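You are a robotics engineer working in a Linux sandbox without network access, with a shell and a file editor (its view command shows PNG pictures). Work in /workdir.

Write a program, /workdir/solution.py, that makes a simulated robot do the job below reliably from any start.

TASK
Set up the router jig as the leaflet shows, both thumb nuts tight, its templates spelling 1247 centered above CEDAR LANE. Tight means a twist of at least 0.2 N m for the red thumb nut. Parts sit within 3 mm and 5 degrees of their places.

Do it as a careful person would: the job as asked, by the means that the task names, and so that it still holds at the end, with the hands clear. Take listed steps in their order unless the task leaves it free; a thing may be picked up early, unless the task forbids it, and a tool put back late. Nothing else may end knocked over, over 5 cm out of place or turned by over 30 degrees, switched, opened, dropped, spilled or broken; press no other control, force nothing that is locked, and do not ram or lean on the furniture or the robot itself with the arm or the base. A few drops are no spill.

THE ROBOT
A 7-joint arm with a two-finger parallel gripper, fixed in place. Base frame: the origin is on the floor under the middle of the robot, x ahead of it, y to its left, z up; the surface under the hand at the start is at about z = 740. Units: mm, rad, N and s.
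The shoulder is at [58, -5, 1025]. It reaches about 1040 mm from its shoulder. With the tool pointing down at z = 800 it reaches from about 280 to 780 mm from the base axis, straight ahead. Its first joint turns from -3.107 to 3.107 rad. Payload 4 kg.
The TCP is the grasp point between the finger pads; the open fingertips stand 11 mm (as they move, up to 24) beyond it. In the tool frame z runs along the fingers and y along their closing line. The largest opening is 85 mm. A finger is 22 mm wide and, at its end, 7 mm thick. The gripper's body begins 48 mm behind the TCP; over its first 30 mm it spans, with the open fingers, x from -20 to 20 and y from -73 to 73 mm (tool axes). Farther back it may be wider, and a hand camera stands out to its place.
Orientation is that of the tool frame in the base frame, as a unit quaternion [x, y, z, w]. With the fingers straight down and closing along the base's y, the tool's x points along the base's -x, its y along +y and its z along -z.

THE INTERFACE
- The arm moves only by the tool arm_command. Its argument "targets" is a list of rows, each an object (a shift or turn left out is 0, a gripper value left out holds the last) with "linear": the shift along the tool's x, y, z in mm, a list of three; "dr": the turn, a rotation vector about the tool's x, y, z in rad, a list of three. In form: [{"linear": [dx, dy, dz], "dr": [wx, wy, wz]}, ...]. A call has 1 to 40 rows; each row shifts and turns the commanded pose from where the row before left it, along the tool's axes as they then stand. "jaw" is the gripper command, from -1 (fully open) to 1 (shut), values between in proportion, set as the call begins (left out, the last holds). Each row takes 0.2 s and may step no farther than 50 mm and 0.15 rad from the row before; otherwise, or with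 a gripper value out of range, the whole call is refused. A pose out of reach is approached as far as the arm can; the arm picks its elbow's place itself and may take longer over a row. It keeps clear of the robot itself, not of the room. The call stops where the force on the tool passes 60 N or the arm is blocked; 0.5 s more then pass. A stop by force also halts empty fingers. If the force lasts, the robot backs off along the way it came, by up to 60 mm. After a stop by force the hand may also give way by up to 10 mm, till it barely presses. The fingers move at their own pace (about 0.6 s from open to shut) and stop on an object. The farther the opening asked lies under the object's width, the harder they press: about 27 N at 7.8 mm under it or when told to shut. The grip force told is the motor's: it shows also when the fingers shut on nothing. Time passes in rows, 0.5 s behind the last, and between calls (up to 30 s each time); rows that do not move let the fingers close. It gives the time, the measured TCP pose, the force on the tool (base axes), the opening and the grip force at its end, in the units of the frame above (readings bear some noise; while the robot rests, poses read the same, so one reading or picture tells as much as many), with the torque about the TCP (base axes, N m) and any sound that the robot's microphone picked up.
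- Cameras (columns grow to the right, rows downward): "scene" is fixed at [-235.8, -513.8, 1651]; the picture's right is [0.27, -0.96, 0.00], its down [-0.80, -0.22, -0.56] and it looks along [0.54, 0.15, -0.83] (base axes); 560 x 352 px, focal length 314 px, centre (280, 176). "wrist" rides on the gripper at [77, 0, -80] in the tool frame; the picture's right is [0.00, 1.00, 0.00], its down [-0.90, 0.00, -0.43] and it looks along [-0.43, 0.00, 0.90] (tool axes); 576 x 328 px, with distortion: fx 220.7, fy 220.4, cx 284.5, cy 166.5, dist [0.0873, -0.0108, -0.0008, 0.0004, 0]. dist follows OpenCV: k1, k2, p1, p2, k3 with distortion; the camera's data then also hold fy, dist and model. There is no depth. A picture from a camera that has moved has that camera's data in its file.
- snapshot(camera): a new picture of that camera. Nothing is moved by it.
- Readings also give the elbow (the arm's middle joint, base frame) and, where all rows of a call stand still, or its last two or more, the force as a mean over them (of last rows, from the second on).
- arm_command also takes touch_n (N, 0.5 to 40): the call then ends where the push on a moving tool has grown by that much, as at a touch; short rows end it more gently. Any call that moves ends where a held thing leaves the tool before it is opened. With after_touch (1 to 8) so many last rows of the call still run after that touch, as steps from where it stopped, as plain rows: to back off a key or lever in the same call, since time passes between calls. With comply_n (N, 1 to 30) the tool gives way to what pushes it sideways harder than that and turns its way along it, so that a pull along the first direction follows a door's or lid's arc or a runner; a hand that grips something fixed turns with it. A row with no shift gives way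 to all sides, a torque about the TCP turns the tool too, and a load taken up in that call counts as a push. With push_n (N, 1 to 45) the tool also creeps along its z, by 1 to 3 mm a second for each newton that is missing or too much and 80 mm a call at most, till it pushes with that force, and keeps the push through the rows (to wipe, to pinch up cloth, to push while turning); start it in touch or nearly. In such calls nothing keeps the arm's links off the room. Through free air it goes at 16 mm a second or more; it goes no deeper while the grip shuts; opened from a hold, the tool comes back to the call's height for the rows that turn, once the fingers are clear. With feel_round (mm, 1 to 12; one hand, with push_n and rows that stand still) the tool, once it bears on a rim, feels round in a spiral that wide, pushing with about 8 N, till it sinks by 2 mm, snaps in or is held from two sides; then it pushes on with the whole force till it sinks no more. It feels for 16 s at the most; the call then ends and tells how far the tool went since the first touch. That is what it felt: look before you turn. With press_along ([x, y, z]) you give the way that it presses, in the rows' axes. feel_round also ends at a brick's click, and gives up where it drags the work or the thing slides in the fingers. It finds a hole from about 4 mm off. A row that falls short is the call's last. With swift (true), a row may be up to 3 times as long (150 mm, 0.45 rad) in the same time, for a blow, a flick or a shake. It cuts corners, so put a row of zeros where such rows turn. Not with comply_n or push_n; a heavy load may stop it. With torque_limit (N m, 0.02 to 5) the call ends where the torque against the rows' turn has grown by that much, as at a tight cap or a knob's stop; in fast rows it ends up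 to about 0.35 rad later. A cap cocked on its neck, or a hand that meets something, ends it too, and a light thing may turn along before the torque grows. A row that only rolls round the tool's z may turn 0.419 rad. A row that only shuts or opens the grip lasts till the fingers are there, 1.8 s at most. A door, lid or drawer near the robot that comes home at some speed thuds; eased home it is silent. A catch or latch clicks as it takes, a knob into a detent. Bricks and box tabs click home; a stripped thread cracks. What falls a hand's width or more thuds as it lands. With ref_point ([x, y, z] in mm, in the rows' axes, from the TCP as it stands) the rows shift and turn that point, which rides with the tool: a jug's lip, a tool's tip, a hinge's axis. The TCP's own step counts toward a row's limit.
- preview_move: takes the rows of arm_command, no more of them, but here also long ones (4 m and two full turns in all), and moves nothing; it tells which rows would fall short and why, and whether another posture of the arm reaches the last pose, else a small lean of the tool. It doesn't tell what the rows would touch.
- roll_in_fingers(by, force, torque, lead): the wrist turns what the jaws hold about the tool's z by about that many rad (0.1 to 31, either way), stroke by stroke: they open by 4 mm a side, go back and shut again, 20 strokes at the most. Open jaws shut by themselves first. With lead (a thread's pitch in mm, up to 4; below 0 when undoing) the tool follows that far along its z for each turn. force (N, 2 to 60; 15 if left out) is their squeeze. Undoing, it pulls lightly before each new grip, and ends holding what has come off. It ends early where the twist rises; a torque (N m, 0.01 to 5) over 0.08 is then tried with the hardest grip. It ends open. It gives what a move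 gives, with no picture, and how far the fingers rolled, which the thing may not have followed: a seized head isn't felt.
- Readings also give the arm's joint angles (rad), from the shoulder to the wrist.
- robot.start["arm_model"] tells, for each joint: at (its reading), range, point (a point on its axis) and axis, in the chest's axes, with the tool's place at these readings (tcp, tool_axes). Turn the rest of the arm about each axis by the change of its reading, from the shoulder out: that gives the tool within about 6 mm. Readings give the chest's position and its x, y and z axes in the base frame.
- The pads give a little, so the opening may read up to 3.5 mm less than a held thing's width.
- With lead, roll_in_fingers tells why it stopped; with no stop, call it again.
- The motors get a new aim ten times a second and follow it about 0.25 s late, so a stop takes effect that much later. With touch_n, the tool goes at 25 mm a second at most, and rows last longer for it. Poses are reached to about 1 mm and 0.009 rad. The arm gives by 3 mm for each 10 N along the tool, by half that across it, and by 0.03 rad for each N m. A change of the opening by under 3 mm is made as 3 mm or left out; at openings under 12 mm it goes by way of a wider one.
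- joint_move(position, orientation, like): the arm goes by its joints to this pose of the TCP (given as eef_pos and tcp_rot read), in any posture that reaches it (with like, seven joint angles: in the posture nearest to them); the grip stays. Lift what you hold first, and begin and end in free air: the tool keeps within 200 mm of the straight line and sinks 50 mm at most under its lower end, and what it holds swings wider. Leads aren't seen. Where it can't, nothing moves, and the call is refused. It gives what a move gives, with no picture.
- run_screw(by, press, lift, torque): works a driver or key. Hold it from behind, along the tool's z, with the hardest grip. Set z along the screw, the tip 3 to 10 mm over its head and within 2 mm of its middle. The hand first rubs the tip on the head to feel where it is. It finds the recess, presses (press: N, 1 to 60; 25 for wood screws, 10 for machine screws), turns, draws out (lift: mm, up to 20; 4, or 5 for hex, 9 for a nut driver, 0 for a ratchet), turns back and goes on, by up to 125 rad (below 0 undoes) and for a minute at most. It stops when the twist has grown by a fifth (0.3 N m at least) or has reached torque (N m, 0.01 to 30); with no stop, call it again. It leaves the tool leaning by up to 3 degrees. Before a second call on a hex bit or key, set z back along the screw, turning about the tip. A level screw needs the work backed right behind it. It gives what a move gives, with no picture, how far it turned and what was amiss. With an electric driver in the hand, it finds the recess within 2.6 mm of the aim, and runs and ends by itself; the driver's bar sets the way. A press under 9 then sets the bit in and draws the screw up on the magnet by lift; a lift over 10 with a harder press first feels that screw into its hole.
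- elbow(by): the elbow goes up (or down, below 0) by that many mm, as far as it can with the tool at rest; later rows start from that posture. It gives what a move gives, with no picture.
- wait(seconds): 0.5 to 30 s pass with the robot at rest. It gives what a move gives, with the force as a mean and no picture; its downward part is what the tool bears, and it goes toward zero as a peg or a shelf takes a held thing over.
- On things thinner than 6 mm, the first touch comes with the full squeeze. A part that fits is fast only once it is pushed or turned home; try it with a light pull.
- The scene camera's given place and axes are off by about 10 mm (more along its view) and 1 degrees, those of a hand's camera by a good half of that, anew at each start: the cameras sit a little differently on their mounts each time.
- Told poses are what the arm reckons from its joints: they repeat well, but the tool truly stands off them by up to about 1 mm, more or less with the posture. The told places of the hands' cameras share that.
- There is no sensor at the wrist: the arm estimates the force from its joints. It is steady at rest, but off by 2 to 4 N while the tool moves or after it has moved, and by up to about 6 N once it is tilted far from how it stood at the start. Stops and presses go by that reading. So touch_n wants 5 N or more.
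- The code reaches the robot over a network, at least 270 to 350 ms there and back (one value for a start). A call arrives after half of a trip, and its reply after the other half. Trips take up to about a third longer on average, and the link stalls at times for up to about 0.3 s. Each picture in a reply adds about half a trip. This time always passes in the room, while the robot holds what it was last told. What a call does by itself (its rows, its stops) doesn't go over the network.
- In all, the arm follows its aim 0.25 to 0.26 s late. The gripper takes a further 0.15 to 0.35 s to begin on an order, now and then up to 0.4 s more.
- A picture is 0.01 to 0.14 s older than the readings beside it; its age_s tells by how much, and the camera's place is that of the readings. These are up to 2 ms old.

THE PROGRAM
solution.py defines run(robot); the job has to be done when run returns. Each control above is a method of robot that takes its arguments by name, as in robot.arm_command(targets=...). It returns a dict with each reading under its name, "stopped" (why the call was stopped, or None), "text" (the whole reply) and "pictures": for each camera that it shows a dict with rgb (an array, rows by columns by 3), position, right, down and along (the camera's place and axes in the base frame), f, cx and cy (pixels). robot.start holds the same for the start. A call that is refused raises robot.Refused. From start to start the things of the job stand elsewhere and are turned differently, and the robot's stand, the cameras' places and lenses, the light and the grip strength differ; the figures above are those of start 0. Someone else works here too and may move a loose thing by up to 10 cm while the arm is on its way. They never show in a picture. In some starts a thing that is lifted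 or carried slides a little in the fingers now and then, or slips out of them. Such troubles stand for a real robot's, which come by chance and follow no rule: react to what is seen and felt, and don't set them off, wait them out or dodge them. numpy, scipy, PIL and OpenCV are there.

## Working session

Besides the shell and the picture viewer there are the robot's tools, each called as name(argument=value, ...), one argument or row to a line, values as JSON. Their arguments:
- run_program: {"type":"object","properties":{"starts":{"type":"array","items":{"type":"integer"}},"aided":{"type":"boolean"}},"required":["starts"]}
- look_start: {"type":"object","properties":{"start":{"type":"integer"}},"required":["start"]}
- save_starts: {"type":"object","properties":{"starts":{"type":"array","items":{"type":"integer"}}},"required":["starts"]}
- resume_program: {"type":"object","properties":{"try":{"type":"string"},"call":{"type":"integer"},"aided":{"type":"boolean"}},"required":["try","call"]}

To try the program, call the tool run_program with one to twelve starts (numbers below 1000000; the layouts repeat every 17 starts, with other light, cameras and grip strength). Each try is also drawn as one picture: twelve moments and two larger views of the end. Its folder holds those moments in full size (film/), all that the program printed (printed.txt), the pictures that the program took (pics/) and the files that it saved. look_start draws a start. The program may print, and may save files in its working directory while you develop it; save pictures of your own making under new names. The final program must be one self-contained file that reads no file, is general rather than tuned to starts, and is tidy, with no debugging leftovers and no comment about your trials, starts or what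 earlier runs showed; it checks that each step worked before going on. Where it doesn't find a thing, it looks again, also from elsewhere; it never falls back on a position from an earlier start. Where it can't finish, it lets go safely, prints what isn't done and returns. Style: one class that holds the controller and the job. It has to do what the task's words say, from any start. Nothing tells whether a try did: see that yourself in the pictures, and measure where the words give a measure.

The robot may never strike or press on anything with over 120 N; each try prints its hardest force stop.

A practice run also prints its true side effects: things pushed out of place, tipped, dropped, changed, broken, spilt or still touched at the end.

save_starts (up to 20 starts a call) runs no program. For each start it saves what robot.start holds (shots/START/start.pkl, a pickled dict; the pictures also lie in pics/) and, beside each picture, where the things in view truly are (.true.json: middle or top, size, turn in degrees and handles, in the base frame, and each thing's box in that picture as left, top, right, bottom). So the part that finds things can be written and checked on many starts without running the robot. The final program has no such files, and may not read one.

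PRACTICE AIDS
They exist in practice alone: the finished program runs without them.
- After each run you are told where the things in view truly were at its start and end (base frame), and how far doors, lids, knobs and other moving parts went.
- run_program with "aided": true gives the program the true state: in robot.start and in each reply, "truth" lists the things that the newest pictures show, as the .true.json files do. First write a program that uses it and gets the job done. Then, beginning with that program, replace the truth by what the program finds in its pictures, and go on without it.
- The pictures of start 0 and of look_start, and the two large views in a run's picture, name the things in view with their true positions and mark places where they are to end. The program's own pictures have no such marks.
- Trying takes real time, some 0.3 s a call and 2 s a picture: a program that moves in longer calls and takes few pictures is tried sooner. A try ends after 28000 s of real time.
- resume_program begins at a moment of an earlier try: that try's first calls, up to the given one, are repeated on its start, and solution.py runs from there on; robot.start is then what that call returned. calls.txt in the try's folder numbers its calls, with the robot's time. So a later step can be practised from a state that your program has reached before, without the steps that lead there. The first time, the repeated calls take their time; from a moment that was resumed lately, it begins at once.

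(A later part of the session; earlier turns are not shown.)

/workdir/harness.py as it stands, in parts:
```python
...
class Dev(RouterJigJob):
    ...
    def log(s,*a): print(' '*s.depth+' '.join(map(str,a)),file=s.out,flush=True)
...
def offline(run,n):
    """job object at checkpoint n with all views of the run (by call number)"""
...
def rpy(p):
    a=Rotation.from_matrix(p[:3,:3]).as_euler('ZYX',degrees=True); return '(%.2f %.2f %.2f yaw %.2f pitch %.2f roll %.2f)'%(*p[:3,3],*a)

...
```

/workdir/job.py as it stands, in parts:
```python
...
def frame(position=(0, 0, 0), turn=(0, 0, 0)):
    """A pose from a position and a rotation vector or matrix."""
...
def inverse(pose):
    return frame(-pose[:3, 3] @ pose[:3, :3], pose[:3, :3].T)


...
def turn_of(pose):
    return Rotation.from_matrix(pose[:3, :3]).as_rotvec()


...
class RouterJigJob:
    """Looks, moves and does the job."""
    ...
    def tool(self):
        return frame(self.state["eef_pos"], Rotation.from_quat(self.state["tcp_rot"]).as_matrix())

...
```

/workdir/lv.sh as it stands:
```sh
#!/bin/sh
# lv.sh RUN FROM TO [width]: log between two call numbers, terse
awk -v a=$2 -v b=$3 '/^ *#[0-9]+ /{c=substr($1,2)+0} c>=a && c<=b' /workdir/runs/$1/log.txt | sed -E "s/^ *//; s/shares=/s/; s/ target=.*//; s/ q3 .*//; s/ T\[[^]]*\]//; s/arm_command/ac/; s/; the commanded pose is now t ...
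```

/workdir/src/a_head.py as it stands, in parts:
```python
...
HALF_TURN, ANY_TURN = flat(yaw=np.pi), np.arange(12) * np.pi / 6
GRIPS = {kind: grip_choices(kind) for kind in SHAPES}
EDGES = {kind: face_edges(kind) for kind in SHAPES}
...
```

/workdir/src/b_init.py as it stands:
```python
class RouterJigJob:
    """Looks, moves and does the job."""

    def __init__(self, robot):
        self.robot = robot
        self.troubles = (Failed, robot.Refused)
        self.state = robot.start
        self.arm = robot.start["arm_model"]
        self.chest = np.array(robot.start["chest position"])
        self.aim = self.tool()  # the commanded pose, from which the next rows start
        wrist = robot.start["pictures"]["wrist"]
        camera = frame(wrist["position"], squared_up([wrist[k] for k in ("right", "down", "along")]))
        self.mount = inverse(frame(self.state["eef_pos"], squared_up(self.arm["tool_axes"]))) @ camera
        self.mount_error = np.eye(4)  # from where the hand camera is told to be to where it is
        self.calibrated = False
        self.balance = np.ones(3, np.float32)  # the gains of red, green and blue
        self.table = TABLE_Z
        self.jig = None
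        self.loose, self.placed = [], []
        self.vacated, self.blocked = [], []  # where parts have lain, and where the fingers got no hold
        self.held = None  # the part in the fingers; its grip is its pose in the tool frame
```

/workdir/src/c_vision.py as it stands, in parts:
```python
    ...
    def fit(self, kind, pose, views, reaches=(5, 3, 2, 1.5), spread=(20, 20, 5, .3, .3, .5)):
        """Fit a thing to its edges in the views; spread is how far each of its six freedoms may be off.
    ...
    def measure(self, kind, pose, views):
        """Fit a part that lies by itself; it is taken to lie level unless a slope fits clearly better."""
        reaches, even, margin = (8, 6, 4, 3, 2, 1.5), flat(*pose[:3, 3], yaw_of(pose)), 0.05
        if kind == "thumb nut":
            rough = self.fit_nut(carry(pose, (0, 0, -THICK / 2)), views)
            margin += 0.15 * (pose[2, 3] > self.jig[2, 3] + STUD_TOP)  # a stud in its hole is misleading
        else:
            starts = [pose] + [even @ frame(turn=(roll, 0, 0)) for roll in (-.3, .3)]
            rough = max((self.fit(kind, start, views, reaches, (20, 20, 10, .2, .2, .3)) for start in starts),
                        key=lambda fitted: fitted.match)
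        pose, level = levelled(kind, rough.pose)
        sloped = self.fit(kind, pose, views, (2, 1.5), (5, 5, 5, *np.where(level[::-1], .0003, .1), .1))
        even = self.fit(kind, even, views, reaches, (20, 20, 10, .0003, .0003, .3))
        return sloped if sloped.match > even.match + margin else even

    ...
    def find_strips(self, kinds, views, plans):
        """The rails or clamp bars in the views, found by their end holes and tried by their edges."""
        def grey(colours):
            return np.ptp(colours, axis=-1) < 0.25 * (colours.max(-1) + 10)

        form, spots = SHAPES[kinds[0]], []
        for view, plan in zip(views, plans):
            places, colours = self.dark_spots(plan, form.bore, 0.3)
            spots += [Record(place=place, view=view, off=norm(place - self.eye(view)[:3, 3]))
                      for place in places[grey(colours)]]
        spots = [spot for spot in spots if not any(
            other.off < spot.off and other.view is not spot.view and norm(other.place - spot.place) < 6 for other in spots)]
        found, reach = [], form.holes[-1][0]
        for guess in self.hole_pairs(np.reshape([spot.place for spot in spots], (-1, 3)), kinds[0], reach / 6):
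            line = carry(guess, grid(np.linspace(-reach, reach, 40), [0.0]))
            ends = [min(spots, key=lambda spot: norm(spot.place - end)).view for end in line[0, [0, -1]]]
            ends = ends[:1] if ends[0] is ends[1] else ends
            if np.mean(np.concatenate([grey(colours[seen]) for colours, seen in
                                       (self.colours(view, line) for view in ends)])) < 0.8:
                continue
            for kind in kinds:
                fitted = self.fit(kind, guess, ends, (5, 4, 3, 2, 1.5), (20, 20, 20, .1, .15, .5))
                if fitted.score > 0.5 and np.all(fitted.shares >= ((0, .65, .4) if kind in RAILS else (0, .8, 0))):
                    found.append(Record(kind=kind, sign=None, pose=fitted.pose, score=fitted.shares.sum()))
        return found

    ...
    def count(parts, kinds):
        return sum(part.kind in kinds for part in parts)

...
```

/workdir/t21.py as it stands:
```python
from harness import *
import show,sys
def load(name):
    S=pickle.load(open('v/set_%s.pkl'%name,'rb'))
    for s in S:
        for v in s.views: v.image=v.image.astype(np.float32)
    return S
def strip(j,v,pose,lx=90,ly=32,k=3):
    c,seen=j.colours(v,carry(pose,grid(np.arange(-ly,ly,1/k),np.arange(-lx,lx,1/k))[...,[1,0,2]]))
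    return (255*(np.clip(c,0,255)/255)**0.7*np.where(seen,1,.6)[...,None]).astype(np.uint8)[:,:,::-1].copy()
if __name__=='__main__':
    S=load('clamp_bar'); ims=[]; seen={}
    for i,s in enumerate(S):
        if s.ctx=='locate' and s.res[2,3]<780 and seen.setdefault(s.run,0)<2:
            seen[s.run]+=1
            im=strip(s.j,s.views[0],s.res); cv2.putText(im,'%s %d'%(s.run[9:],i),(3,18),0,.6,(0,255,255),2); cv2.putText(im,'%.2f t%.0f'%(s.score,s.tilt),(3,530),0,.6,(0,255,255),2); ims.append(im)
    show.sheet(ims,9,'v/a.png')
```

View /workdir/v/a.png

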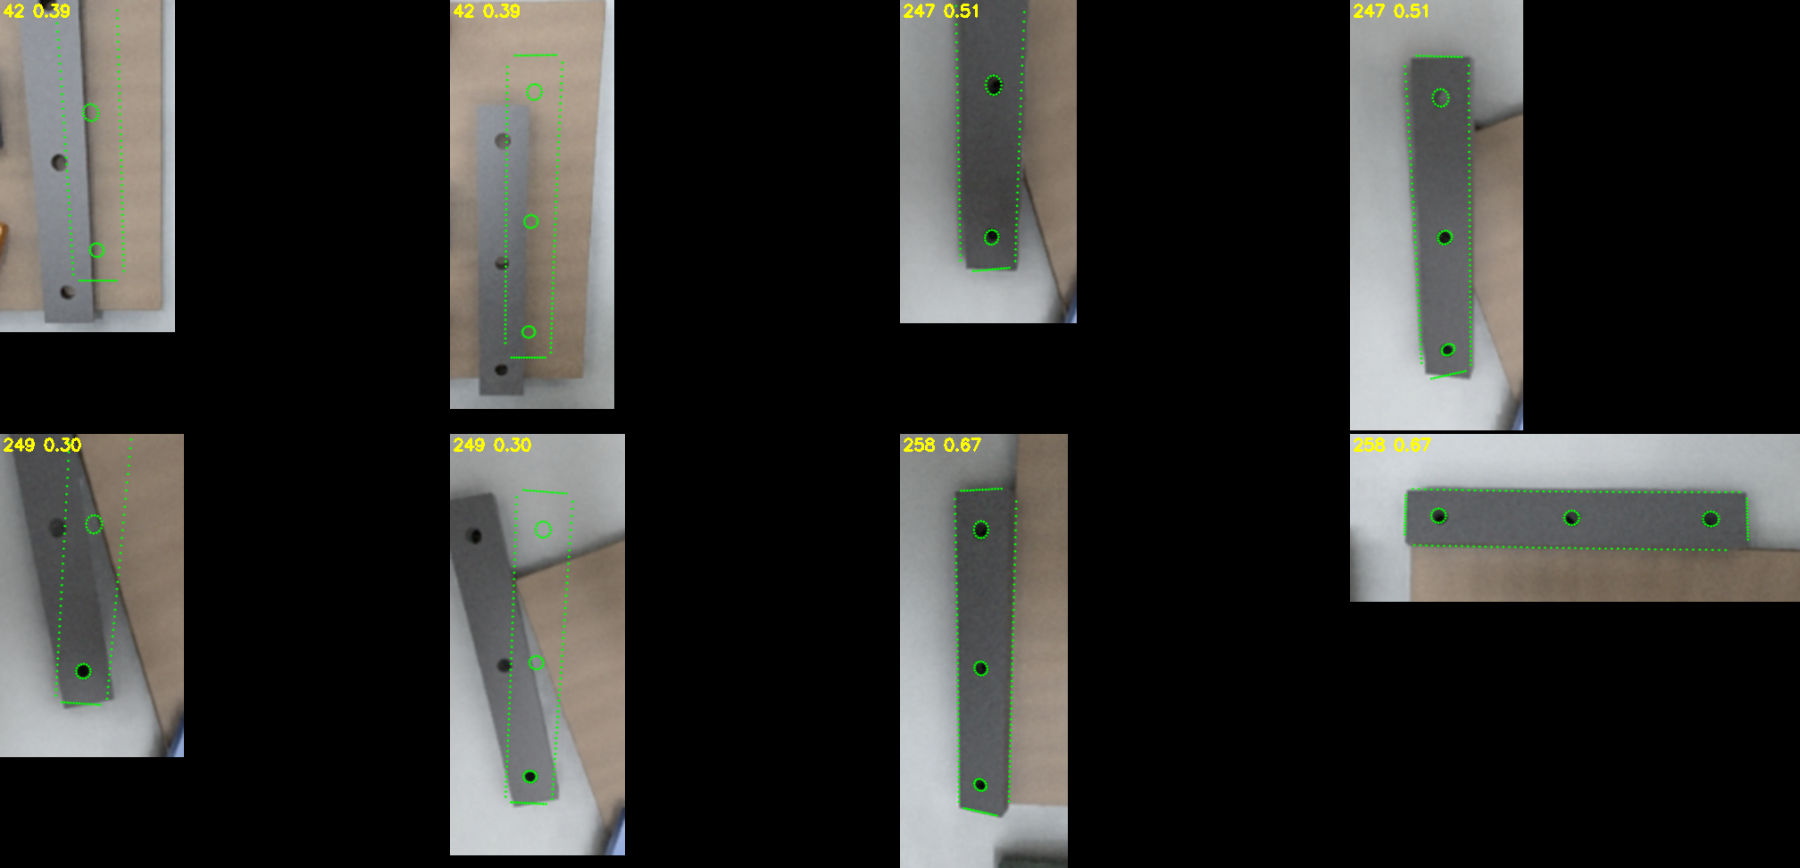

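```bash
cd /workdir && cat > t29.py <<'EOF'
from t21 import *
S=load('clamp_bar'); kind='clamp bar'
for i in (247,258,50,239):
    s=S[i]; j=s.j; p=s.start
    for r in (-.4,-.2,0,.2,.4):
        f=j.fit(kind,p@frame(turn=(r,0,0)),s.views,(8,6,4,3,2,1.5),(20,20,10,.2,.2,.3)); g=j.fit(kind,f.pose,s.views,(3,2,1.5,1.5),(20,20,10,.2,.2,.3))
        print(i,r,rpy(inverse(j.jig)@f.pose),'%.2f %.2f'%(f.match,f.score),f.shares,'| %s %.2f'%(rpy(inverse(j.jig)@g.pose)[-22:],g.match))
EOF
python t29.py; grep -n -E "< note|> look_around|< find " runs/022_start118/log.txt | cut -c1-250 | head -8
```

```text
247 -0.4 (412.42 89.76 -20.81 yaw 162.53 pitch 5.07 roll -16.57) 0.50 0.46 [0.51 0.78 0.  ] | itch 5.14 roll -17.33) 0.52
247 -0.2 (412.41 89.77 -20.78 yaw 162.52 pitch 5.07 roll -16.26) 0.50 0.46 [0.51 0.78 0.  ] | itch 5.08 roll -17.58) 0.51
247 0 (412.41 89.76 -20.77 yaw 162.52 pitch 5.08 roll -16.30) 0.49 0.45 [0.51 0.78 0.  ] | itch 5.09 roll -17.28) 0.52
247 0.2 (412.41 89.77 -20.79 yaw 162.52 pitch 5.06 roll -16.00) 0.50 0.45 [0.52 0.76 0.  ] | itch 5.05 roll -17.55) 0.51
247 0.4 (412.41 89.78 -20.78 yaw 162.51 pitch 5.05 roll -15.60) 0.49 0.42 [0.49 0.76 0.  ] | itch 5.05 roll -17.42) 0.52
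258 -0.4 (342.11 104.01 -24.34 yaw 179.93 pitch -0.70 roll 18.53) 0.74 0.67 [0.81 0.92 0.  ] | itch -0.67 roll 18.68) 0.74
258 -0.2 (342.11 104.01 -24.33 yaw 179.93 pitch -0.69 roll 18.58) 0.74 0.66 [0.81 0.93 0.  ] | itch -0.65 roll 18.65) 0.74
258 0 (342.10 104.01 -24.34 yaw 179.93 pitch -0.69 roll 18.59) 0.74 0.67 [0.81 0.93 0.  ] | itch -0.67 roll 18.70) 0.74
258 0.2 (342.10 104.01 -24.35 yaw 179.93 pitch -0.69 roll 18.63) 0.74 0.66 [0.81 0.93 0.  ] | itch -0.66 roll 18.65) 0.74
258 0.4 (342.08 104.01 -24.34 yaw 179.93 pitch -0.64 roll 18.68) 0.75 0.67 [0.81 0.93 0.  ] | itch -0.68 roll 18.62) 0.74
50 -0.4 (370.31 99.84 -22.45 yaw 162.69 pitch 4.45 roll -14.85) 0.61 0.58 [0.64 0.91 0.  ] | itch 4.48 roll -14.78) 0.61
50 -0.2 (370.31 99.84 -22.43 yaw 162.69 pitch 4.45 roll -14.72) 0.61 0.54 [0.63 0.91 0.  ] | itch 4.44 roll -14.76) 0.61
50 0 (370.26 100.00 -22.71 yaw 162.52 pitch 3.79 roll 8.04) 0.76 0.83 [0.84 0.96 0.  ] |  pitch 3.77 roll 8.22) 0.76
50 0.2 (370.28 99.87 -22.60 yaw 162.69 pitch 4.35 roll -14.38) 0.60 0.53 [0.64 0.93 0.  ] | itch 4.42 roll -14.73) 0.61
50 0.4 (370.31 99.85 -22.46 yaw 162.68 pitch 4.40 roll -14.31) 0.60 0.53 [0.63 0.91 0.  ] | itch 4.40 roll -14.78) 0.61
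239 -0.4 (334.34 92.11 -20.43 yaw -159.71 pitch -4.51 roll 10.51) 0.79 0.74 [0.88 0.85 0.  ] | itch -4.52 roll 10.60) 0.79
239 -0.2 (334.34 92.11 -20.43 yaw -159.71 pitch -4.51 roll 10.55) 0.79 0.76 [0.89 0.85 0.  ] | itch -4.53 roll 10.63) 0.78
239 0 (334.34 92.11 -20.42 yaw -159.71 pitch -4.52 roll 10.58) 0.79 0.74 [0.88 0.85 0.  ] | itch -4.53 roll 10.63) 0.79
239 0.2 (334.33 92.11 -20.41 yaw -159.71 pitch -4.50 roll 10.69) 0.79 0.77 [0.89 0.85 0.  ] | itch -4.54 roll 10.56) 0.79
239 0.4 (334.34 92.11 -20.44 yaw -159.71 pitch -4.52 roll 10.66) 0.79 0.76 [0.89 0.86 0.  ] | itch -4.52 roll 10.56) 0.79
61: < note   wi(0,-184,-12,t0) na(-80,-118,-15,t2) na(-0,-235,-13,t0) cl(-355,64,-22,t0) A(358,-92,-19,t0) 7(435,-78,-20,t0) D(320,3,-20,t0) N(-458,-96,-22,t13) 1(-355,-93,-20,t0) 2(298,-90,-20,t0) C(356,-174,-20,t0) E(-462,-169,-22,t15) A(-295,-11,-
65: < find  <wide rail (408.10 -227.07 766.93 y-135.01 t0.00)> 
74:  < note   wi(-0,-184,-12,t0) na(-0,-235,-12,t0) C(355,-174,-19,t0) 4(-263,-180,-20,t0) R(295,-172,-20,t0) na(-80,-118,-15,t2) cl(-355,64,-22,t0) A(358,-92,-19,t0) 7(435,-78,-20,t0) D(320,3,-20,t0) N(-458,-96,-22,t13) 1(-355,-93,-20,t0) 2(298,-90,
113: < find  <wide rail (538.44 -357.41 791.02 y-135.01 t0.30)> 
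123:  < note   D(319,3,-18,t0) th(402,14,-13,t0) na(-0,-235,-12,t0) C(355,-174,-19,t0) 4(-263,-180,-20,t0) R(295,-172,-20,t0) na(-80,-118,-15,t2) cl(-355,64,-22,t0) A(358,-92,-19,t0) 7(435,-78,-20,t0) N(-458,-96,-22,t13) 1(-355,-93,-20,t0) 2(298,-90,
128: < find  <narrow rail (511.37 -216.58 763.80 y43.83 t1.88)> 
137:  < note   na(-80,-119,-14,t1) na(0,-236,-13,t0) A(-295,-10,-20,t0) 4(-263,-180,-20,t0) 2(298,-90,-20,t0) R(296,-172,-20,t0) D(319,3,-18,t0) th(402,14,-13,t0) C(355,-174,-19,t0) cl(-355,64,-22,t0) A(358,-92,-19,t0) 7(435,-78,-20,t0) N(-458,-96,-2
169: < find  <narrow rail (580.23 -399.80 790.33 y45.03 t0.25)> 
```

```bash
cd /workdir && cat > t29.py <<'EOF'
from t21 import *
S=load('clamp_bar'); kind='clamp bar'
for i in (247,258,50,239,19,235,264):
    s=S[i]; j=s.j; p=s.start; o=[]
    for r in np.arange(-4,5)*.1:
        f=j.fit(kind,p@frame(turn=(r,0,0)),s.views,(8,6,4,3,2,1.5),(20,20,10,.0003,.2,.3)); o.append('%.2f'%f.match)
    print(i,o)
EOF
python t29.py
```

```text
247 ['0.49', '0.52', '0.41', '0.54', '0.57', '0.65', '0.69', '0.54', '0.36']
258 ['0.46', '0.46', '0.43', '0.48', '0.41', '0.37', '0.56', '0.72', '0.69']
50 ['0.53', '0.62', '0.52', '0.57', '0.64', '0.75', '0.71', '0.46', '0.40']
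239 ['0.56', '0.51', '0.58', '0.56', '0.54', '0.74', '0.78', '0.65', '0.49']
19 ['0.44', '0.54', '0.66', '0.73', '0.73', '0.70', '0.61', '0.49', '0.39']
235 ['0.48', '0.50', '0.60', '0.73', '0.74', '0.69', '0.46', '0.58', '0.49']
264 ['0.49', '0.56', '0.58', '0.66', '0.71', '0.68', '0.48', '0.43', '0.42']
```

```bash
cd /workdir && cat > ed.py <<'EOF'
def sub(p,a,b):
    s=open(p).read(); assert s.count(a)==1,(p,s.count(a),a); open(p,'w').write(s.replace(a,b))
def fun(p,name,new):
    """replace a whole method/function"""
    import re
    s=open(p).read(); m=re.search(r'^( *)(?:@staticmethod\n *)?def %s\(.*?(?=^\1(?:def |@|# -)|^def |^[A-Z]|\Z)'%name,s,re.S|re.M); assert m,name
    tail=re.search(r'\n*$',m.group(0)).group(0) or '\n'
    open(p,'w').write(s[:m.start()]+(new.strip('\n')+tail if new else '')+s[m.end():])
V='src/c_vision.py'; M='src/d_move.py'; J='src/e_job.py'; H='src/a_head.py'; I='src/b_init.py'
EOF
python - <<'EOF'
from ed import *
sub(V,'''            starts = [pose] + [even @ frame(turn=(roll, 0, 0)) for roll in (-.3, .3)]
            rough = max((self.fit(kind, start, views, reaches, (20, 20, 10, .2, .2, .3)) for start in starts),
                        key=lambda fitted: fitted.match)
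''','''            starts = [(pose, .2)] + [(even @ roll, .0003) for roll in ROLLS]
            rough = max((self.fit(kind, start, views, reaches, (20, 20, 10, free, .2, .3)) for start, free in starts),
                        key=lambda fitted: fitted.match)
''')
sub(V,'''            for kind in kinds:
                fitted = self.fit(kind, guess, ends, (5, 4, 3, 2, 1.5), (20, 20, 20, .1, .15, .5))
''','''            for kind, roll in product(kinds, ROLLS):
                fitted = self.fit(kind, guess @ roll, ends, (5, 4, 3, 2, 1.5), (20, 20, 20, .0003, .15, .5))
''')
sub(H,'''GRIPS = {kind''','''ROLLS = [frame(turn=(roll, 0, 0)) for roll in (0, -.15, .15, -.3, .3)]
GRIPS = {kind''')
EOF
sh mk.sh; cat t13.py t14.py t15.py t16.py
```

```text
from harness import *
import sys,glob
for run in sys.argv[1:]:
    cks=sorted(int(f.split('ck_')[1][:-4]) for f in glob.glob('runs/%s/ck_*.pkl'%run)); n=cks[1]
    j,V=offline(run,n); ks=[k for k in V if k<=n]; vs=[V[k] for k in ks]
    j.loose=[]; j.vacated=[]; j.blocked=[]; t=time.time()
    j.note(vs[1:7]+vs[9:15],j.table+21)
    print(run,'layout',int(run.split('start')[1])%17,len(j.loose),'%.1fs'%(time.time()-t),''.join(sorted(p.sign or p.kind[0].lower() for p in j.loose)))
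    pickle.dump(vars(j),open('v/lay_%d.pkl'%(int(run.split('start')[1])%17),'wb'))
from harness import *
import sys
def load(L):
    j=RouterJigJob.__new__(RouterJigJob); vars(j).update(pickle.load(open('v/lay_%d.pkl'%L,'rb'))); return j
if __name__=='__main__':
  for L in (9,10):
    j=load(L)
    for p in j.loose:
        if 'rail' in p.kind: print(L,p.kind,rpy(inverse(j.jig)@p.pose))
  for L in (0,6,16):
    j=load(L); print(L,' '.join('%s(%.0f,%.0f,%.0f,t%.0f)'%(p.sign or p.kind[:2],*(inverse(j.jig)@p.pose)[:3,3],np.degrees(tilt_of(p.pose))) for p in j.loose))
from harness import *
import glob,show
def first(run):
    n=sorted(int(f.split('ck_')[1][:-4]) for f in glob.glob('runs/%s/ck_*.pkl'%run))[1]
    j,V=offline(run,n); j.vacated=[]; j.blocked=[]; return j,{k:v for k,v in V.items() if k<=n}
if __name__=='__main__':
  for run in ('019_start26','019_start27'):
    j,V=first(run); vs=list(V.values()); vs=vs[1:7]+vs[9:15]
    plans=[j.plan_view(v,j.table+21) for v in vs]
    f0=j.fit
    def fit(kind,*a,**k):
        r=f0(kind,*a,**k)
        if r.score>0.5 and r.shares[HOLE]>.65: print(kind,rpy(inverse(j.jig)@r.pose),'%.2f'%r.score,r.shares,np.bincount(r.sources))
        return r
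    j.fit=fit; j.find_strips(RAILS,vs,plans)
  ims=[]
  for run,k,P in (('019_start17',27,(440,-245,-22)),('019_start17',36,(440,-245,-22)),('017_start6',27,(435,-250,-22))):
    j,V=first(run); v=V[k]; plan=j.plan_view(v,j.table+21)
    spots,col=j.dark_spots(plan,2.5); near=norm(spots-carry(j.jig,P))<50; print(run,k,carry(inverse(j.jig),spots[near]).round().tolist(),((col[:,0]-col[:,2])/(col.max(1)+1))[near])
    for pose in j.hole_pairs(spots[near],'letter',8):
        m,s,p=j.read_glyph('letter',pose,v)
        if m>0.2:
            for tilt in (0,.35,-.35):
                f=j.fit('letter',p@frame(turn=(0,tilt,0)),[v],(4,4,3,2,1.5),(20,20,12,.3,.3,.5)); print('  %.2f'%m,s,tilt,rpy(inverse(j.jig)@f.pose),'%.2f'%f.score,f.shares,j.read_glyph('letter',f.pose,v)[:2]); ims.append(show.overlay(j,v,'letter',f.pose,4,12))
  show.sheet(ims,6,'v/a.png')
from t14 import *
for L in map(int,sys.argv[1:]):
    j=load(L); out=[]; t0=time.time()
    for st in j.steps():
        known=[p for p in j.loose if (p.kind,p.sign)==(st.kind,st.sign)]
        nm=st.sign or st.kind[:2]
        if not known: out.append(nm+':missing'); continue
        p=min(known,key=lambda p:gap(p.pose,st.target))
        try:
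            w=j.plan(p,st.target); h=inverse(between_pads(inverse(w.hold),p.kind)); tool=p.pose@w.hold
            room=j.room(carry(tool,hand_points(w.opening)),[o for o in j.loose+j.placed if o is not p])
            if w.cost>4 or w.target is None: out.append('%s:c%.1f d%.1f lean%.0f roll%.0f room%.1f r%.0f t%.0f%s'%(nm,w.cost,w.depth,np.degrees(tilt_of(h)),np.degrees(np.arcsin(w.hold[2,1])),room,j.bearing(p.pose)[1],np.degrees(tilt_of(p.pose)),' ASIDE' if w.target is None else ''))
            j.aim=st.target@h
        except Failed as e: out.append(nm+':FAIL r%.0f t%.0f'%(j.bearing(p.pose)[1],np.degrees(tilt_of(p.pose))))
        j.loose=[o for o in j.loose if o is not p]; j.placed.append(Record(kind=p.kind,sign=p.sign,pose=st.target))
    print(L,'%.0fs'%(time.time()-t0),' | '.join(out),flush=True)
```

```bash
cd /workdir && ./lv.sh 022_start102 176 240 170 | head -75
```

```text
#176 373s ac[2]  -> [185.7, -657.0, 789.2] F[-0.9, 0.5, 1.8] w32.0
#177 375s ac[6] {touch_n: 6.0} -> [186.0, -657.6, 773.4] F[-0.1, 0.9, 1.1] w32.0
#178 376s ac[1] {jaw: 1.0} -> [186.9, -658.2, 773.4] F[-0.5, 0.4, 2.7] w24.0
#179 379s ac[8]  -> [186.3, -658.0, 851.0] F[0.4, 0.6, 0.1] w24.0
#180 384s joint_move  -> [252.0, -501.5, 850.6] F[-0.7, 0.0, -0.7] w24.0
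#181 385s ac[1]  -> [251.3, -501.9, 842.2] F[0.5, 1.1, 1.5] w24.0
< fit clamp bar <(251.64 -501.88 826.98 y134.88 t3.03) score=0.64 s[0.64 0.78 0.  ]> 
< check_grip   grip (0.55 -0.18 -15.04 yaw 179.98 pitch 2.75 roll -0.00) in jig (205.31 0.48 48.70 yaw -90.02 pitch 3.05 roll 0.09)
#183 387s ac[3]  -> [252.6, -502.0, 841.3] F[0.0, -0.7, 1.4] w24.0
#184 389s ac[5]  -> [251.1, -501.3, 841.0] F[0.6, 0.4, 0.4] w24.0
#185 391s ac[5]  -> [251.3, -501.5, 841.2] F[-1.0, 1.0, -0.2] w24.0
#186 392s ac[5]  -> [251.2, -502.2, 840.8] F[-1.1, 0.9, 0.6] w24.0
#187 394s ac[5]  -> [251.8, -501.6, 841.4] F[-1.5, -0.2, 0.6] w24.0
#188 398s ac[11] {touch_n: 6.0} -> [251.5, -502.2, 816.7] F[-1.3, 1.2, 5.2] w24.0
< fit clamp bar <(251.30 -501.69 803.15 y135.24 t0.60) score=0.52 s[0.52 0.66 0.  ]> 
< check_grip   grip (0.59 -0.19 -12.94 yaw 179.96 pitch 1.65 roll -0.00) in jig (205.34 0.27 25.29 yaw -89.69 pitch -0.71 roll -0.05)
#190 399s ac[2] {touch_n: 6.0} -> [251.5, -502.2, 814.5] F[-0.4, 2.8, 8.1] w24.0
< fit clamp bar <(251.03 -501.71 803.21 y135.22 t0.87) score=0.39 s[0.39 0.78 0.  ]> 
< check_grip   grip (0.36 -0.13 -11.04 yaw 179.93 pitch 1.35 roll -0.00) in jig (205.30 0.14 25.00 yaw -89.71 pitch -0.85 roll 0.01)
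> feel_round [2]
#192 417s ac[10] {push_n: 10, feel_round: 2, press_along: [0.03860463535512865, -0.0007297095755889153, 0.9992542967898775]} -> [251.3, -501.8, 814.0] F[-1.7, -2.6, 9.1] 
TEXT mean force: [-0.06, -0.39, 8.27] | the tool went since the first touch: [-0.2, 0.4, -0.5]
< fit clamp bar <(250.93 -501.66 806.36 y135.40 t3.68) score=0.46 s[0.46 0.69 0.  ]> 
< check_grip   grip (0.43 -0.22 -7.29 yaw 179.94 pitch -1.38 roll 0.00) in jig (205.26 -0.08 28.24 yaw -89.49 pitch -3.65 roll 0.16)
> feel_round [2]
#194 434s ac[10] {push_n: 10, feel_round: 2, press_along: [0.03972946403365281, -0.003267574726751066, 0.9992051304126713]} -> [251.5, -501.6, 814.0] F[0.0, -5.5, 7.2] w2
TEXT mean force: [-0.57, -2.87, 8.18] | the tool went since the first touch: [0.1, 0.1, -0.2]
< fit clamp bar <(250.81 -501.55 806.74 y134.75 t3.67) score=0.54 s[0.54 0.69 0.  ]> 
< check_grip   grip (0.39 -0.36 -6.84 yaw -179.85 pitch -1.13 roll -0.00) in jig (205.11 -0.13 28.69 yaw -90.37 pitch -3.66 roll 0.15)
> feel_round [3]
#196 452s ac[10] {push_n: 10, feel_round: 3, press_along: [0.04412686448548149, -0.0033448527155185807, 0.9990203360247437]} -> [252.1, -502.0, 813.4] F[-5.5, -1.3, 8.7] 
TEXT mean force: [-2.89, -0.68, 7.44] | the tool went since the first touch: [0.7, -0.4, -0.4]
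< fit clamp bar <(251.03 -502.31 807.06 y135.74 t3.61) score=0.55 s[0.55 0.59 0.  ]> 
< check_grip   grip (0.37 -0.71 -5.83 yaw -179.54 pitch -1.14 roll -0.01) in jig (205.33 0.62 29.11 yaw -89.70 pitch -3.52 roll 0.19)
> feel_round [4]
#198 460s ac[10] {push_n: 10, feel_round: 4, press_along: [0.041535434842836866, -0.004284766973288218, 0.9991278438840552]} -> [250.2, -501.2, 813.3] F[-0.1, -0.4, 0.9] 
TEXT mean force: [-2.97, -0.5, 7.72] | the tool went since the first touch: [-1.9, 0.7, 0.0] | stopped in row 10: it sank and bears again, or is held from two sides
< fit clamp bar <(249.41 -501.61 805.31 y136.27 t2.81) score=0.62 s[0.62 0.66 0.  ]> 
< check_grip   grip (0.51 -0.60 -7.88 yaw 179.90 pitch -1.25 roll 0.00) in jig (205.92 -1.10 26.95 yaw -88.65 pitch -2.72 roll -0.30)
FAILED in insert : it does not go onto its pegs
> recover []
> set_aside []
#200 464s ac[15]  -> [264.3, -226.4, 794.3] F[-0.6, 0.2, 0.6] w24.4
#201 468s ac[15] {touch_n: 6.0} -> [264.0, -226.3, 773.4] F[-0.2, 0.5, 0.9] w24.0
TEXT stopped in row 11: TOUCH
#202 469s ac[1] {jaw: 0.27} -> [263.8, -226.5, 774.2] F[-1.0, 0.4, 0.8] w31.2
#203 471s ac[5]  -> [263.4, -226.3, 814.1] F[-0.3, 0.6, 0.9] w31.2
< find  <clamp bar (264.02 -227.13 765.53 y135.34 t0.59)> 
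#204 472s ac[4]  -> [263.0, -226.2, 854.0] F[-0.7, 0.3, -0.4] w31.2
#205 480s joint_move  -> [257.6, -233.3, 854.3] F[-0.6, -0.4, 0.9] w31.2
#206 481s ac[3] {jaw: -1.0} -> [257.0, -232.7, 845.2] F[-1.5, -0.4, 0.6] w85.2
#208 483s ac[3]  -> [189.5, -293.9, 844.7] F[-0.7, 1.1, -0.1] w85.2
< locate   (1.47 -185.24 -20.98 yaw -89.80 pitch 0.01 roll -0.03)
< plan  <hold=(-0.00 -0.00 15.30 y180.00 t180.00) opening=32 depth=8.50 cost=0.78
#210 486s ac[3]  -> [190.6, -293.5, 853.2] F[0.0, 1.4, 0.5] w85.2
#211 493s joint_move  -> [265.1, -227.0, 851.6] F[-1.8, 0.2, 0.0] w85.2
#212 496s ac[4] {jaw: 0.25} -> [264.2, -226.5, 812.3] F[-1.6, 1.4, 1.8] w32.5
< fit clamp bar <(263.90 -226.45 757.38 y135.16 t0.00) score=0.62 s[0.62 0.94 0.  ]> 
#214 498s ac[2]  -> [263.7, -226.2, 790.0] F[-1.4, 0.1, 0.8] w32.5
#215 500s ac[6] {touch_n: 6.0} -> [264.3, -226.4, 772.3] F[-1.2, 0.6, 1.0] w32.5
#216 501s ac[1] {jaw: 1.0} -> [264.2, -226.4, 772.4] F[-0.7, 0.6, 0.8] w24.0
#217 504s ac[8]  -> [264.5, -227.2, 850.5] F[-0.8, 0.5, 1.3] w24.0
#218 507s ac[10]  -> [251.5, -502.5, 841.8] F[-1.2, 0.8, -0.5] w24.0
< fit clamp bar <(251.85 -503.85 828.17 y134.90 t6.02) score=0.51 s[0.51 0.59 0.  ]> 
< check_grip   grip (1.84 -0.46 -12.79 yaw 179.89 pitch -5.89 roll 0.01) in jig (205.82 2.25 50.55 yaw -89.99 pitch -5.93 roll -0.13)
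#220 509s ac[3]  -> [250.0, -499.6, 838.8] F[-0.7, 1.0, -1.3] w24.0
#221 510s ac[5]  -> [250.0, -499.4, 838.7] F[1.0, 0.5, 0.4] w24.0
#222 512s ac[5]  -> [248.9, -499.6, 838.3] F[-0.8, -0.8, -0.6] w24.0
#223 514s ac[5]  -> [249.7, -498.8, 839.0] F[-0.3, 0.5, -1.0] w24.0
#224 516s ac[5]  -> [250.0, -499.7, 839.3] F[-1.4, 0.5, -0.4] w24.0
#225 518s ac[5]  -> [249.6, -500.0, 839.2] F[-1.2, 1.0, 0.0] w24.0
#226 520s ac[5]  -> [249.8, -499.4, 839.2] F[-0.9, 0.4, 0.2] w24.0
#227 523s ac[12] {touch_n: 6.0} -> [249.6, -499.5, 819.6] F[-1.8, 0.0, 0.9] w24.0
TEXT stopped in row 11: TOUCH
< fit clamp bar <(250.57 -500.59 806.77 y135.08 t6.67) score=0.76 s[0.76 0.31 0.  ]> 
```

```bash
cd /workdir && cat > t30.py <<'EOF'
from harness import *
import re,glob,sys,collections
R=collections.defaultdict(list)
for run in sorted(glob.glob('runs/022*')):
    run=run[5:]; cks=sorted(int(f.split('ck_')[1][:-4]) for f in glob.glob('runs/%s/ck_*.pkl'%run)); j,V=offline(run,cks[1])
    L=[l.strip() for l in open('runs/%s/log.txt'%run)]
    for i,l in enumerate(L):
        if l.startswith('CHECKPOINT') and ' insert ' in l:
            held=pickle.load(open('runs/%s/ck_%s.pkl'%(run,l.split()[1]),'rb'))['held']
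            sn=next((m for m in L[i:i+12] if 'snap' in m),None)
            if sn is None or not any('check_grip' in m for m in L[i:i+12]): continue
            v=V[int(sn[1:].split()[0])]; nut=held.kind=='thumb nut'
            f=j.fit(held.kind,v.tool@held.grip,[v],(8,5,3,2,1.5),(1,.5,.7,.0003,.05,.0003) if nut else (3,.5,2,.0003,.05,.005))
            d=inverse(v.tool)@f.pose; e=np.r_[d[:3,3]-held.grip[:3,3],np.degrees(turn_of(d@inverse(held.grip)))[1:],f.score,f.shares[1]]
            R[held.kind].append(e)
            if held.kind=='clamp bar' or abs(e[[0,2]]).max()>1.8 or not f.sure: print(run[9:],l.split()[1],held.kind,e)
for k,r in R.items(): r=np.array(r); print(k,len(r),'median',np.median(r,0),'mad',1.48*np.median(abs(r-np.median(r,0)),0))
EOF
python t30.py
```

```text
102 90 narrow rail [-0.91  0.49 -2.06  0.25 -0.07  0.92  0.  ]
102 155 clamp bar [ 0.16  0.57 -0.31  2.33  0.01  0.65  0.78]
102 179 clamp bar [ 0.5   0.35 -0.67  2.61  0.05  0.71  0.78]
102 217 clamp bar [ 1.7   0.43 -1.99 -4.41 -0.77  0.66  0.51]
103 101 narrow rail [ 0.75  0.65  3.39  1.32 -0.44  0.76  0.  ]
103 131 clamp bar [ 0.93  0.28 -1.45  1.62 -0.12  0.93  0.97]
103 158 clamp bar [ 0.33  0.56 -0.81  0.71  0.07  0.97  0.75]
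104 55 wide rail [-1.41  0.38  2.51  0.05 -0.37  0.82  0.  ]
104 81 narrow rail [-0.95  0.06  3.41  0.47  0.08  0.83  0.  ]
104 105 narrow rail [-0.97  0.08  4.04 -0.23 -0.04  0.72  0.  ]
104 147 clamp bar [-0.01  0.13 -0.28  2.91 -0.02  0.81  0.91]
104 172 clamp bar [-0.83  0.09  0.14  2.41  0.13  0.89  0.91]
104 194 clamp bar [-0.37 -0.04 -0.6   0.62  0.09  0.98  0.62]
104 351 digit [-0.46  0.02  2.83 -2.15  0.06  0.68  1.  ]
104 397 digit [-0.38  0.08  4.23  3.28 -0.04  0.82  1.  ]
105 168 narrow rail [ 0.2   0.16  3.1   1.34 -0.17  0.91  0.  ]
105 237 clamp bar [-0.47 -0.13 -1.09  4.66 -0.49  0.7   0.62]
105 282 clamp bar [ 0.16 -0.26 -6.46  2.49 -0.05  0.9   0.56]
106 100 narrow rail [-0.    0.13 -2.76  0.89  0.06  0.72  0.  ]
106 164 clamp bar [ 0.61  0.25 -0.32  1.41  0.01  0.91  0.88]
106 191 clamp bar [0.08 0.22 0.12 1.8  0.06 0.88 0.75]
106 430 letter [-0.01  0.09  2.3   1.81  0.11  1.    1.  ]
106 510 letter [ 0.28  0.07  3.26  2.77 -0.01  0.64  1.  ]
108 134 clamp bar [-0.16  0.54  0.25 -0.45  0.13  0.71  0.86]
108 163 clamp bar [0.33 0.55 0.09 0.24 0.02 0.84 1.  ]
108 203 clamp bar [ 0.18  0.56 -0.05  0.19  0.16  0.8   1.  ]
108 243 clamp bar [ 0.08  0.81 -0.13  0.16 -0.04  0.81  1.  ]
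108 276 clamp bar [ 0.18  0.81 -0.43  0.16  0.01  0.87  1.  ]
108 310 clamp bar [-0.25  0.83 -0.1   0.25  0.02  0.79  1.  ]
108 346 clamp bar [-0.82  0.78  0.39  0.07 -0.26  0.93  1.  ]
108 382 clamp bar [-0.18  0.8   0.06 -0.16 -0.16  0.89  1.  ]
108 415 clamp bar [-0.21  0.81  0.25  0.1   0.    0.93  1.  ]
108 453 clamp bar [-0.38  0.78  0.2   0.06 -0.32  0.93  1.  ]
108 487 clamp bar [-0.31  0.78  0.29  0.17  0.03  0.95  1.  ]
108 520 clamp bar [-0.05  0.79  0.19  0.11 -0.12  0.94  1.  ]
108 553 clamp bar [-0.04  0.8  -0.13  0.1   0.05  0.76  1.  ]
108 587 clamp bar [-0.12  0.78  0.4  -0.19 -0.19  0.88  1.  ]
108 621 clamp bar [-0.36  0.79 -0.33  0.17 -0.27  0.94  1.  ]
108 655 clamp bar [-0.56  0.8   0.3   0.12  0.1   0.87  1.  ]
108 691 clamp bar [-0.02  0.78 -0.25  0.19 -0.03  0.86  1.  ]
108 724 clamp bar [-0.59  0.8   0.2  -0.03  0.01  0.92  1.  ]
108 757 clamp bar [-0.22  0.83  0.01  0.03 -0.06  0.85  1.  ]
112 74 wide rail [-0.29  0.54 -3.74 -0.54 -0.36  0.8   0.  ]
112 92 wide rail [-0.05  0.58 -3.58 -0.69 -0.52  0.8   0.  ]
112 147 narrow rail [-0.23  0.22 -3.61  0.41  0.02  0.83  0.  ]
112 165 narrow rail [-0.36  0.21 -3.82  0.75  0.09  0.8   0.  ]
112 185 narrow rail [-0.15  0.09 -3.4  -0.   -0.05  0.76  0.  ]
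112 221 narrow rail [-0.52  0.29 -2.12  1.35 -0.26  0.83  0.  ]
112 246 clamp bar [ 0.12  0.16 -0.6   0.82 -0.17  0.94  0.75]
112 271 clamp bar [-0.29  0.13 -0.02  0.42 -0.    0.98  0.6 ]
117 134 clamp bar [-0.82 -0.07  0.85  0.71 -0.14  0.89  0.75]
117 183 clamp bar [-0.42 -0.22  0.54  0.54  0.11  0.81  0.73]
118 55 wide rail [ 0.03 -0.51  2.41 -2.72  0.35  0.68  0.  ]
118 102 narrow rail [-0.39 -0.01 -3.76  0.33  0.02  0.77  0.  ]
118 138 clamp bar [-1.52  0.15 -0.11  1.13 -0.05  1.    0.66]
128 81 narrow rail [-0.97  0.07 -3.74  0.4  -0.07  0.85  0.  ]
128 130 narrow rail [-0.77  0.15 -3.69  0.69 -0.07  0.88  0.  ]
128 154 clamp bar [-0.31  0.06 -0.32  1.64  0.14  0.95  0.88]
128 177 clamp bar [-0.21 -0.28  0.41  1.19 -0.08  0.94  0.84]
wide rail 12 median [ 0.04  0.56  0.63 -0.65 -0.33  0.8   0.  ] mad [0.43 0.15 0.87 0.23 0.15 0.07 0.  ]
narrow rail 26 median [-0.12  0.16 -0.47  0.24 -0.05  0.82  0.  ] mad [0.59 0.14 2.39 0.61 0.08 0.11 0.  ]
clamp bar 38 median [-0.17  0.55 -0.07  0.24  0.    0.89  0.94] mad [0.37 0.38 0.4  0.58 0.11 0.08 0.09]
thumb nut 19 median [-0.11  0.22  0.03 -0.13  0.    0.79  1.  ] mad [0.39 0.35 0.25 1.08 0.   0.11 0.  ]
digit 11 median [-0.01  0.03  0.15  0.2   0.06  0.86  1.  ] mad [0.54 0.07 0.27 0.32 0.09 0.15 0.  ]
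letter 19 median [ 0.1   0.07  0.23  0.16 -0.09  0.79  1.  ] mad [0.23 0.03 0.45 0.76 0.19 0.24 0.  ]
```

```bash
cd /workdir && ./lv.sh 022_start112 40 112 190 | head -70
```

```text
#40 84s joint_move  -> [533.2, -286.4, 843.9] F[0.5, -2.1, -0.3] w85.2
> calibrate 
< calibrate  [<digit (617.56 -76.15 758.90 y-135.10 t0.64)>, <digit (676.25 -135.00 758.72 y-135.13 t0.46)>, <letter (559.69 -18.06 758.60 y-135.12 t0.17)>, <letter (633.66 -177.19 758.97 y-
< find_bed  [1.15, (430.00 -390.00 778.00 y-135.00 t0.00)] 
< fit bed <(432.31 -392.93 778.87 y-135.08 t0.03) score=0.99 s[0.99 0.   0.55]> 
> refine_mount 
< refine_mount   mount [ 0.84 -0.33  1.53] [-0.13 -0.   -0.31] table 740.76
< fit bed <(431.90 -392.86 778.34 y-135.00 t0.00) score=0.99 s[1.   0.   0.48]> 
< find  <wide rail (314.00 -256.17 766.00 y42.67 t0.00)> 
#42 110s ac[5]  -> [419.7, -156.4, 838.4] F[1.5, -2.2, 1.4] w85.2
#44 114s joint_move  -> [118.2, -434.8, 839.0] F[1.9, -1.6, -0.5] w85.2
< locate   (-12.99 -180.23 -11.56 yaw 177.58 pitch -0.00 roll -0.00)
< plan  <hold=(0.00 -1.00 14.94 y0.00 t177.14) opening=51 depth=6.09 cost=3.31
#46 117s ac[1]  -> [118.6, -434.2, 848.2] F[0.7, -1.2, -0.9] w85.2
#47 120s joint_move  -> [315.7, -258.5, 849.1] F[0.7, -2.2, 0.7] w85.2
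#48 121s ac[2] {jaw: -0.2} -> [315.5, -258.2, 821.1] F[0.9, -1.0, 1.3] w51.2
< fit wide rail <(313.68 -256.41 766.78 y42.68 t0.00) score=1.00 s[1.   0.   0.48]> 
#50 123s ac[2]  -> [315.1, -257.8, 798.2] F[1.6, -1.1, 0.3] w51.2
#51 125s ac[6] {touch_n: 6.0} -> [314.3, -256.7, 782.0] F[1.6, -0.8, 1.0] w51.2
#52 127s ac[1] {jaw: 1.0} -> [314.4, -256.9, 782.2] F[-0.1, -1.4, 1.3] w43.2
#53 129s ac[7]  -> [314.2, -257.1, 852.0] F[1.8, -0.8, -5.6] w43.2
#54 132s ac[8]  -> [432.3, -393.1, 841.0] F[1.1, -0.7, -4.4] w43.2
< fit wide rail <(432.13 -392.99 824.48 y45.29 t0.60) score=0.87 s[0.87 0.   0.39]> 
< check_grip   grip (0.21 -0.31 -16.39 yaw 0.18 pitch 0.64 roll 0.00) in jig (-0.35 0.70 46.27 yaw -179.89 pitch 0.56 roll 0.21)
#56 134s ac[3]  -> [431.5, -393.5, 843.1] F[0.6, -1.2, -5.6] w43.2
#57 135s ac[3]  -> [431.4, -393.3, 842.2] F[1.3, -0.9, -4.3] w43.2
#58 136s ac[3]  -> [431.2, -393.7, 841.9] F[1.3, -1.9, -6.0] w43.2
#59 138s ac[5]  -> [431.7, -393.0, 842.2] F[-0.1, 0.3, -5.0] w43.2
#60 142s ac[15] {touch_n: 6.0} -> [432.0, -392.6, 806.1] F[0.9, -0.8, 0.3] w43.2
#61 144s ac[1] {jaw: -0.18} -> [431.8, -392.6, 806.3] F[1.4, -0.8, 1.7] w49.6
#62 146s ac[5]  -> [431.9, -392.2, 845.6] F[0.0, -0.6, -1.4] w49.6
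< find  <wide rail (432.48 -392.59 789.71 y44.96 t0.19)> 
#63 147s ac[1]  -> [431.9, -392.3, 847.4] F[0.5, -1.1, -0.6] w49.6
#64 149s joint_move  -> [243.9, -579.2, 857.6] F[2.5, 0.0, 0.6] w49.6
#65 151s ac[1] {jaw: -1.0} -> [244.4, -579.1, 857.6] F[2.4, 0.0, 0.4] w85.2
#67 154s joint_move  -> [534.8, -289.0, 856.5] F[1.7, -2.2, -0.2] w85.2
< locate   (-0.18 -0.21 7.20 yaw 179.95 pitch 0.00 roll -0.00)
< plan  <hold=(0.00 0.00 13.62 y0.00 t180.00) opening=51 depth=8.50 cost=6.93
#69 158s ac[7] {jaw: -0.2} -> [431.5, -392.5, 838.6] F[0.4, -1.9, 1.4] w51.2
< fit wide rail <(432.36 -392.33 785.54 y45.04 t0.00) score=0.94 s[0.94 0.   0.42]> 
#71 160s ac[2]  -> [432.1, -392.0, 815.4] F[0.5, -0.9, 1.2] w51.2
#72 162s ac[6] {touch_n: 6.0} -> [432.9, -392.6, 800.0] F[2.0, -1.2, 0.4] w51.2
#73 163s ac[1] {jaw: 1.0} -> [432.5, -392.3, 800.6] F[-0.7, -0.4, 0.3] w42.8
#74 165s ac[6]  -> [432.7, -392.2, 849.9] F[0.4, -1.4, -4.9] w42.8
#75 167s ac[3]  -> [432.1, -392.6, 840.9] F[0.1, -0.6, -4.1] w42.8
< fit wide rail <(431.71 -393.60 829.92 y45.21 t0.51) score=0.80 s[0.8  0.   0.42]> 
< check_grip   grip (-0.38 -0.27 -11.32 yaw 0.18 pitch 0.44 roll 0.00) in jig (0.08 0.22 51.25 yaw 179.95 pitch 0.54 roll 0.04)
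#77 169s ac[5]  -> [431.9, -392.2, 836.9] F[0.9, 0.0, -4.1] w42.8
#78 173s ac[15] {touch_n: 6.0} -> [432.0, -392.5, 801.2] F[0.6, -1.6, -4.3] w42.8
#79 174s ac[1] {jaw: -0.18} -> [432.2, -392.7, 801.6] F[1.6, -0.8, -0.1] w50.8
#80 176s ac[5]  -> [432.2, -392.5, 841.4] F[0.8, -0.2, -1.3] w50.8
< find  <wide rail (431.90 -392.97 789.88 y45.10 t0.55)> 
#81 178s ac[3]  -> [432.3, -392.8, 849.4] F[1.1, -1.0, -1.3] w50.8
#82 180s joint_move  -> [244.1, -579.9, 858.2] F[2.4, -0.2, 0.5] w50.8
#83 181s ac[1] {jaw: -1.0} -> [244.2, -580.1, 858.4] F[2.7, -0.6, 1.2] w85.2
#85 185s joint_move  -> [534.1, -289.1, 854.8] F[1.6, -2.6, 0.6] w85.2
< locate   (-0.17 0.09 7.44 yaw 179.87 pitch -0.00 roll -0.00)
< plan  <hold=(0.00 0.00 13.62 y0.00 t180.00) opening=51 depth=8.50 cost=6.22
#87 188s ac[7] {jaw: -0.2} -> [432.6, -392.7, 839.2] F[0.9, -2.0, 0.3] w51.2
< fit wide rail <(432.16 -392.92 785.78 y44.96 t0.00) score=0.87 s[0.87 0.   0.4 ]> 
#89 190s ac[2]  -> [432.3, -392.6, 815.8] F[1.0, -1.1, 1.8] w51.2
#90 192s ac[6] {touch_n: 6.0} -> [432.1, -393.0, 799.6] F[1.3, -2.1, 1.7] w51.2
#91 194s ac[1] {jaw: 1.0} -> [432.1, -393.1, 800.9] F[1.1, -0.7, 3.8] w42.8
#92 196s ac[6]  -> [431.5, -393.5, 851.4] F[1.5, -0.2, -5.9] w42.8
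#93 198s ac[3]  -> [430.9, -393.3, 840.9] F[0.2, -0.3, -5.1] w42.8
< fit wide rail <(431.19 -393.73 829.32 y45.26 t0.73) score=0.80 s[0.8  0.   0.37]> 
< check_grip   grip (0.05 -0.29 -11.54 yaw 0.26 pitch 0.95 roll 0.00) in jig (0.94 -0.12 51.03 yaw 179.92 pitch 0.80 roll 0.06)
#95 200s ac[3]  -> [431.1, -393.1, 837.7] F[1.4, -1.3, -5.5] w42.8
#96 201s ac[3]  -> [431.0, -393.2, 837.3] F[1.0, -1.1, -5.4] w42.8
#97 203s ac[5]  -> [431.0, -392.8, 837.4] F[1.7, -0.3, -5.2] w42.8
```

```bash
cd /workdir && python mkset.py "wide rail,narrow rail" $(cd runs; ls -d 022*) && cat > t31.py <<'EOF'
from t21 import *
import multiprocessing as mp
S=[s for s in load('wide_rail') if s.ctx=='locate' and s.tilt<.5]
def ev(a):
    i,w=a; s=S[i]; j=s.j; q=inverse(j.jig); p=q@s.res; z0=11 if p[2,3]>0 else -12
    if abs(p[2,3]-z0)>5: return [np.nan]*2
    m0=RouterJigJob.match_edges
    def me(kind,pose,view,reach):
        r=m0(j,kind,pose,view,reach); r[r[:,2]==PEG,1]*=w; return r
    j.match_edges=me
    p[2,3]=z0; f=j.fit(s.kind,j.jig@p,s.views,(8,6,4,3,2,1.5),(20,20,10,.0003,.0003,.3)); del j.match_edges
    return z0,(q@f.pose)[2,3]-z0
if __name__=='__main__':
  for w in (1,.1,0,5):
    with mp.Pool(2) as P: R=np.array(P.map(ev,[(i,w) for i in range(len(S))]))
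    K=np.array([s.kind for s in S])
    for k in RAILS:
        for z in (-12,11): print(w,k,z,np.round(R[(K==k)&(R[:,0]==z),1],1))
EOF
python t31.py
```

```text
172
1 wide rail -12 [-0.3  1.   0.6 -0.4  0.5  1.   0.4  0.7  0.3 -0.2]
1 wide rail 11 [-0.   0.1  0.5 -1.2 -0.1  0.7 -3.8 -3.6  0.4  0. ]
1 narrow rail -12 [ 0.3  1.1 -9.3  1.1  0.2 -0.5  0.8  0.6  1.1  0.1 -0.3  0.4  0.5  0.8]
1 narrow rail 11 [ 0.2  0.6  0.5  1.3  0.5  0.8  0.3 -0.   0.4  0.3  0.3  0.2  0.1  0.   0.1  0.5  0.7  0.7 -3.6  0.5  0.7  0.3  0.9  1.3  0.   0.2  0.5  0.1]
0.1 wide rail -12 [-4.6 -0.1 -0.9 -0.8 -0.  -3.3 -3.6 -0.  -0.7 -4. ]
0.1 wide rail 11 [-1.6 -2.5 -1.6 -3.  -0.6 -0.2 -3.7 -5.7 -0.8 -0.9]
0.1 narrow rail -12 [  0.3  -6.4  -5.6   0.   -0.1   0.3 -11.6  -2.7  -3.4   0.2   0.7   0.4  -0.1   0.1]
0.1 narrow rail 11 [-3.3  0.6 -4.7 -5.5 -3.2  0.8 -6.4 -1.8 -4.9 -4.4 -3.4 -2.6 -4.4 -2.  -8.4 -0.   0.5 -4.9 -3.4  0.1 -4.1 -1.3 -4.3 -1.3 -0.6 -1.3  0.5 -0.3]
0 wide rail -12 [-3.4 -0.7 -1.3 -2.6 -1.8 -3.  -3.3 -1.6 -2.7 -3.6]
0 wide rail 11 [-2.  -3.2 -2.1 -3.8 -2.6 -0.9 -3.3 -4.9 -2.3 -2. ]
0 narrow rail -12 [  1.8  -6.4  -6.   -1.6  -1.7   1.4 -11.   -3.4  -3.2  -3.3   1.8  -4.   -3.5  -3. ]
0 narrow rail 11 [-3.1  0.7 -4.4 -5.8 -3.3 -0.7 -6.4 -2.5 -4.8 -4.6 -4.7 -3.2 -4.9 -3.3 -7.9 -1.5  0.1 -4.4 -2.6 -1.8 -4.4 -2.3 -4.6 -2.2 -1.7 -2.6  0.4 -2.2]
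5 wide rail -12 [-0.   1.   0.9 -0.3  0.7  1.2  0.5  0.7  0.3 -0.3]
5 wide rail 11 [ 0.1  0.3  0.6 -1.   0.2  0.7 -3.6 -3.5  0.4  0.1]
5 narrow rail -12 [ 0.4  1.2  1.8  1.1  0.2 -0.6  1.3  0.7  1.2  0.  -0.4  0.4  0.6  0.8]
5 narrow rail 11 [ 0.3  0.6  0.6  1.3  0.8  1.   0.4  0.1  0.4  0.4  0.3  0.2  0.1  0.1  0.1  0.6  0.7  0.7 -3.6  0.5  0.7  0.3  1.   1.2  0.   0.3  0.4  0.1]
```

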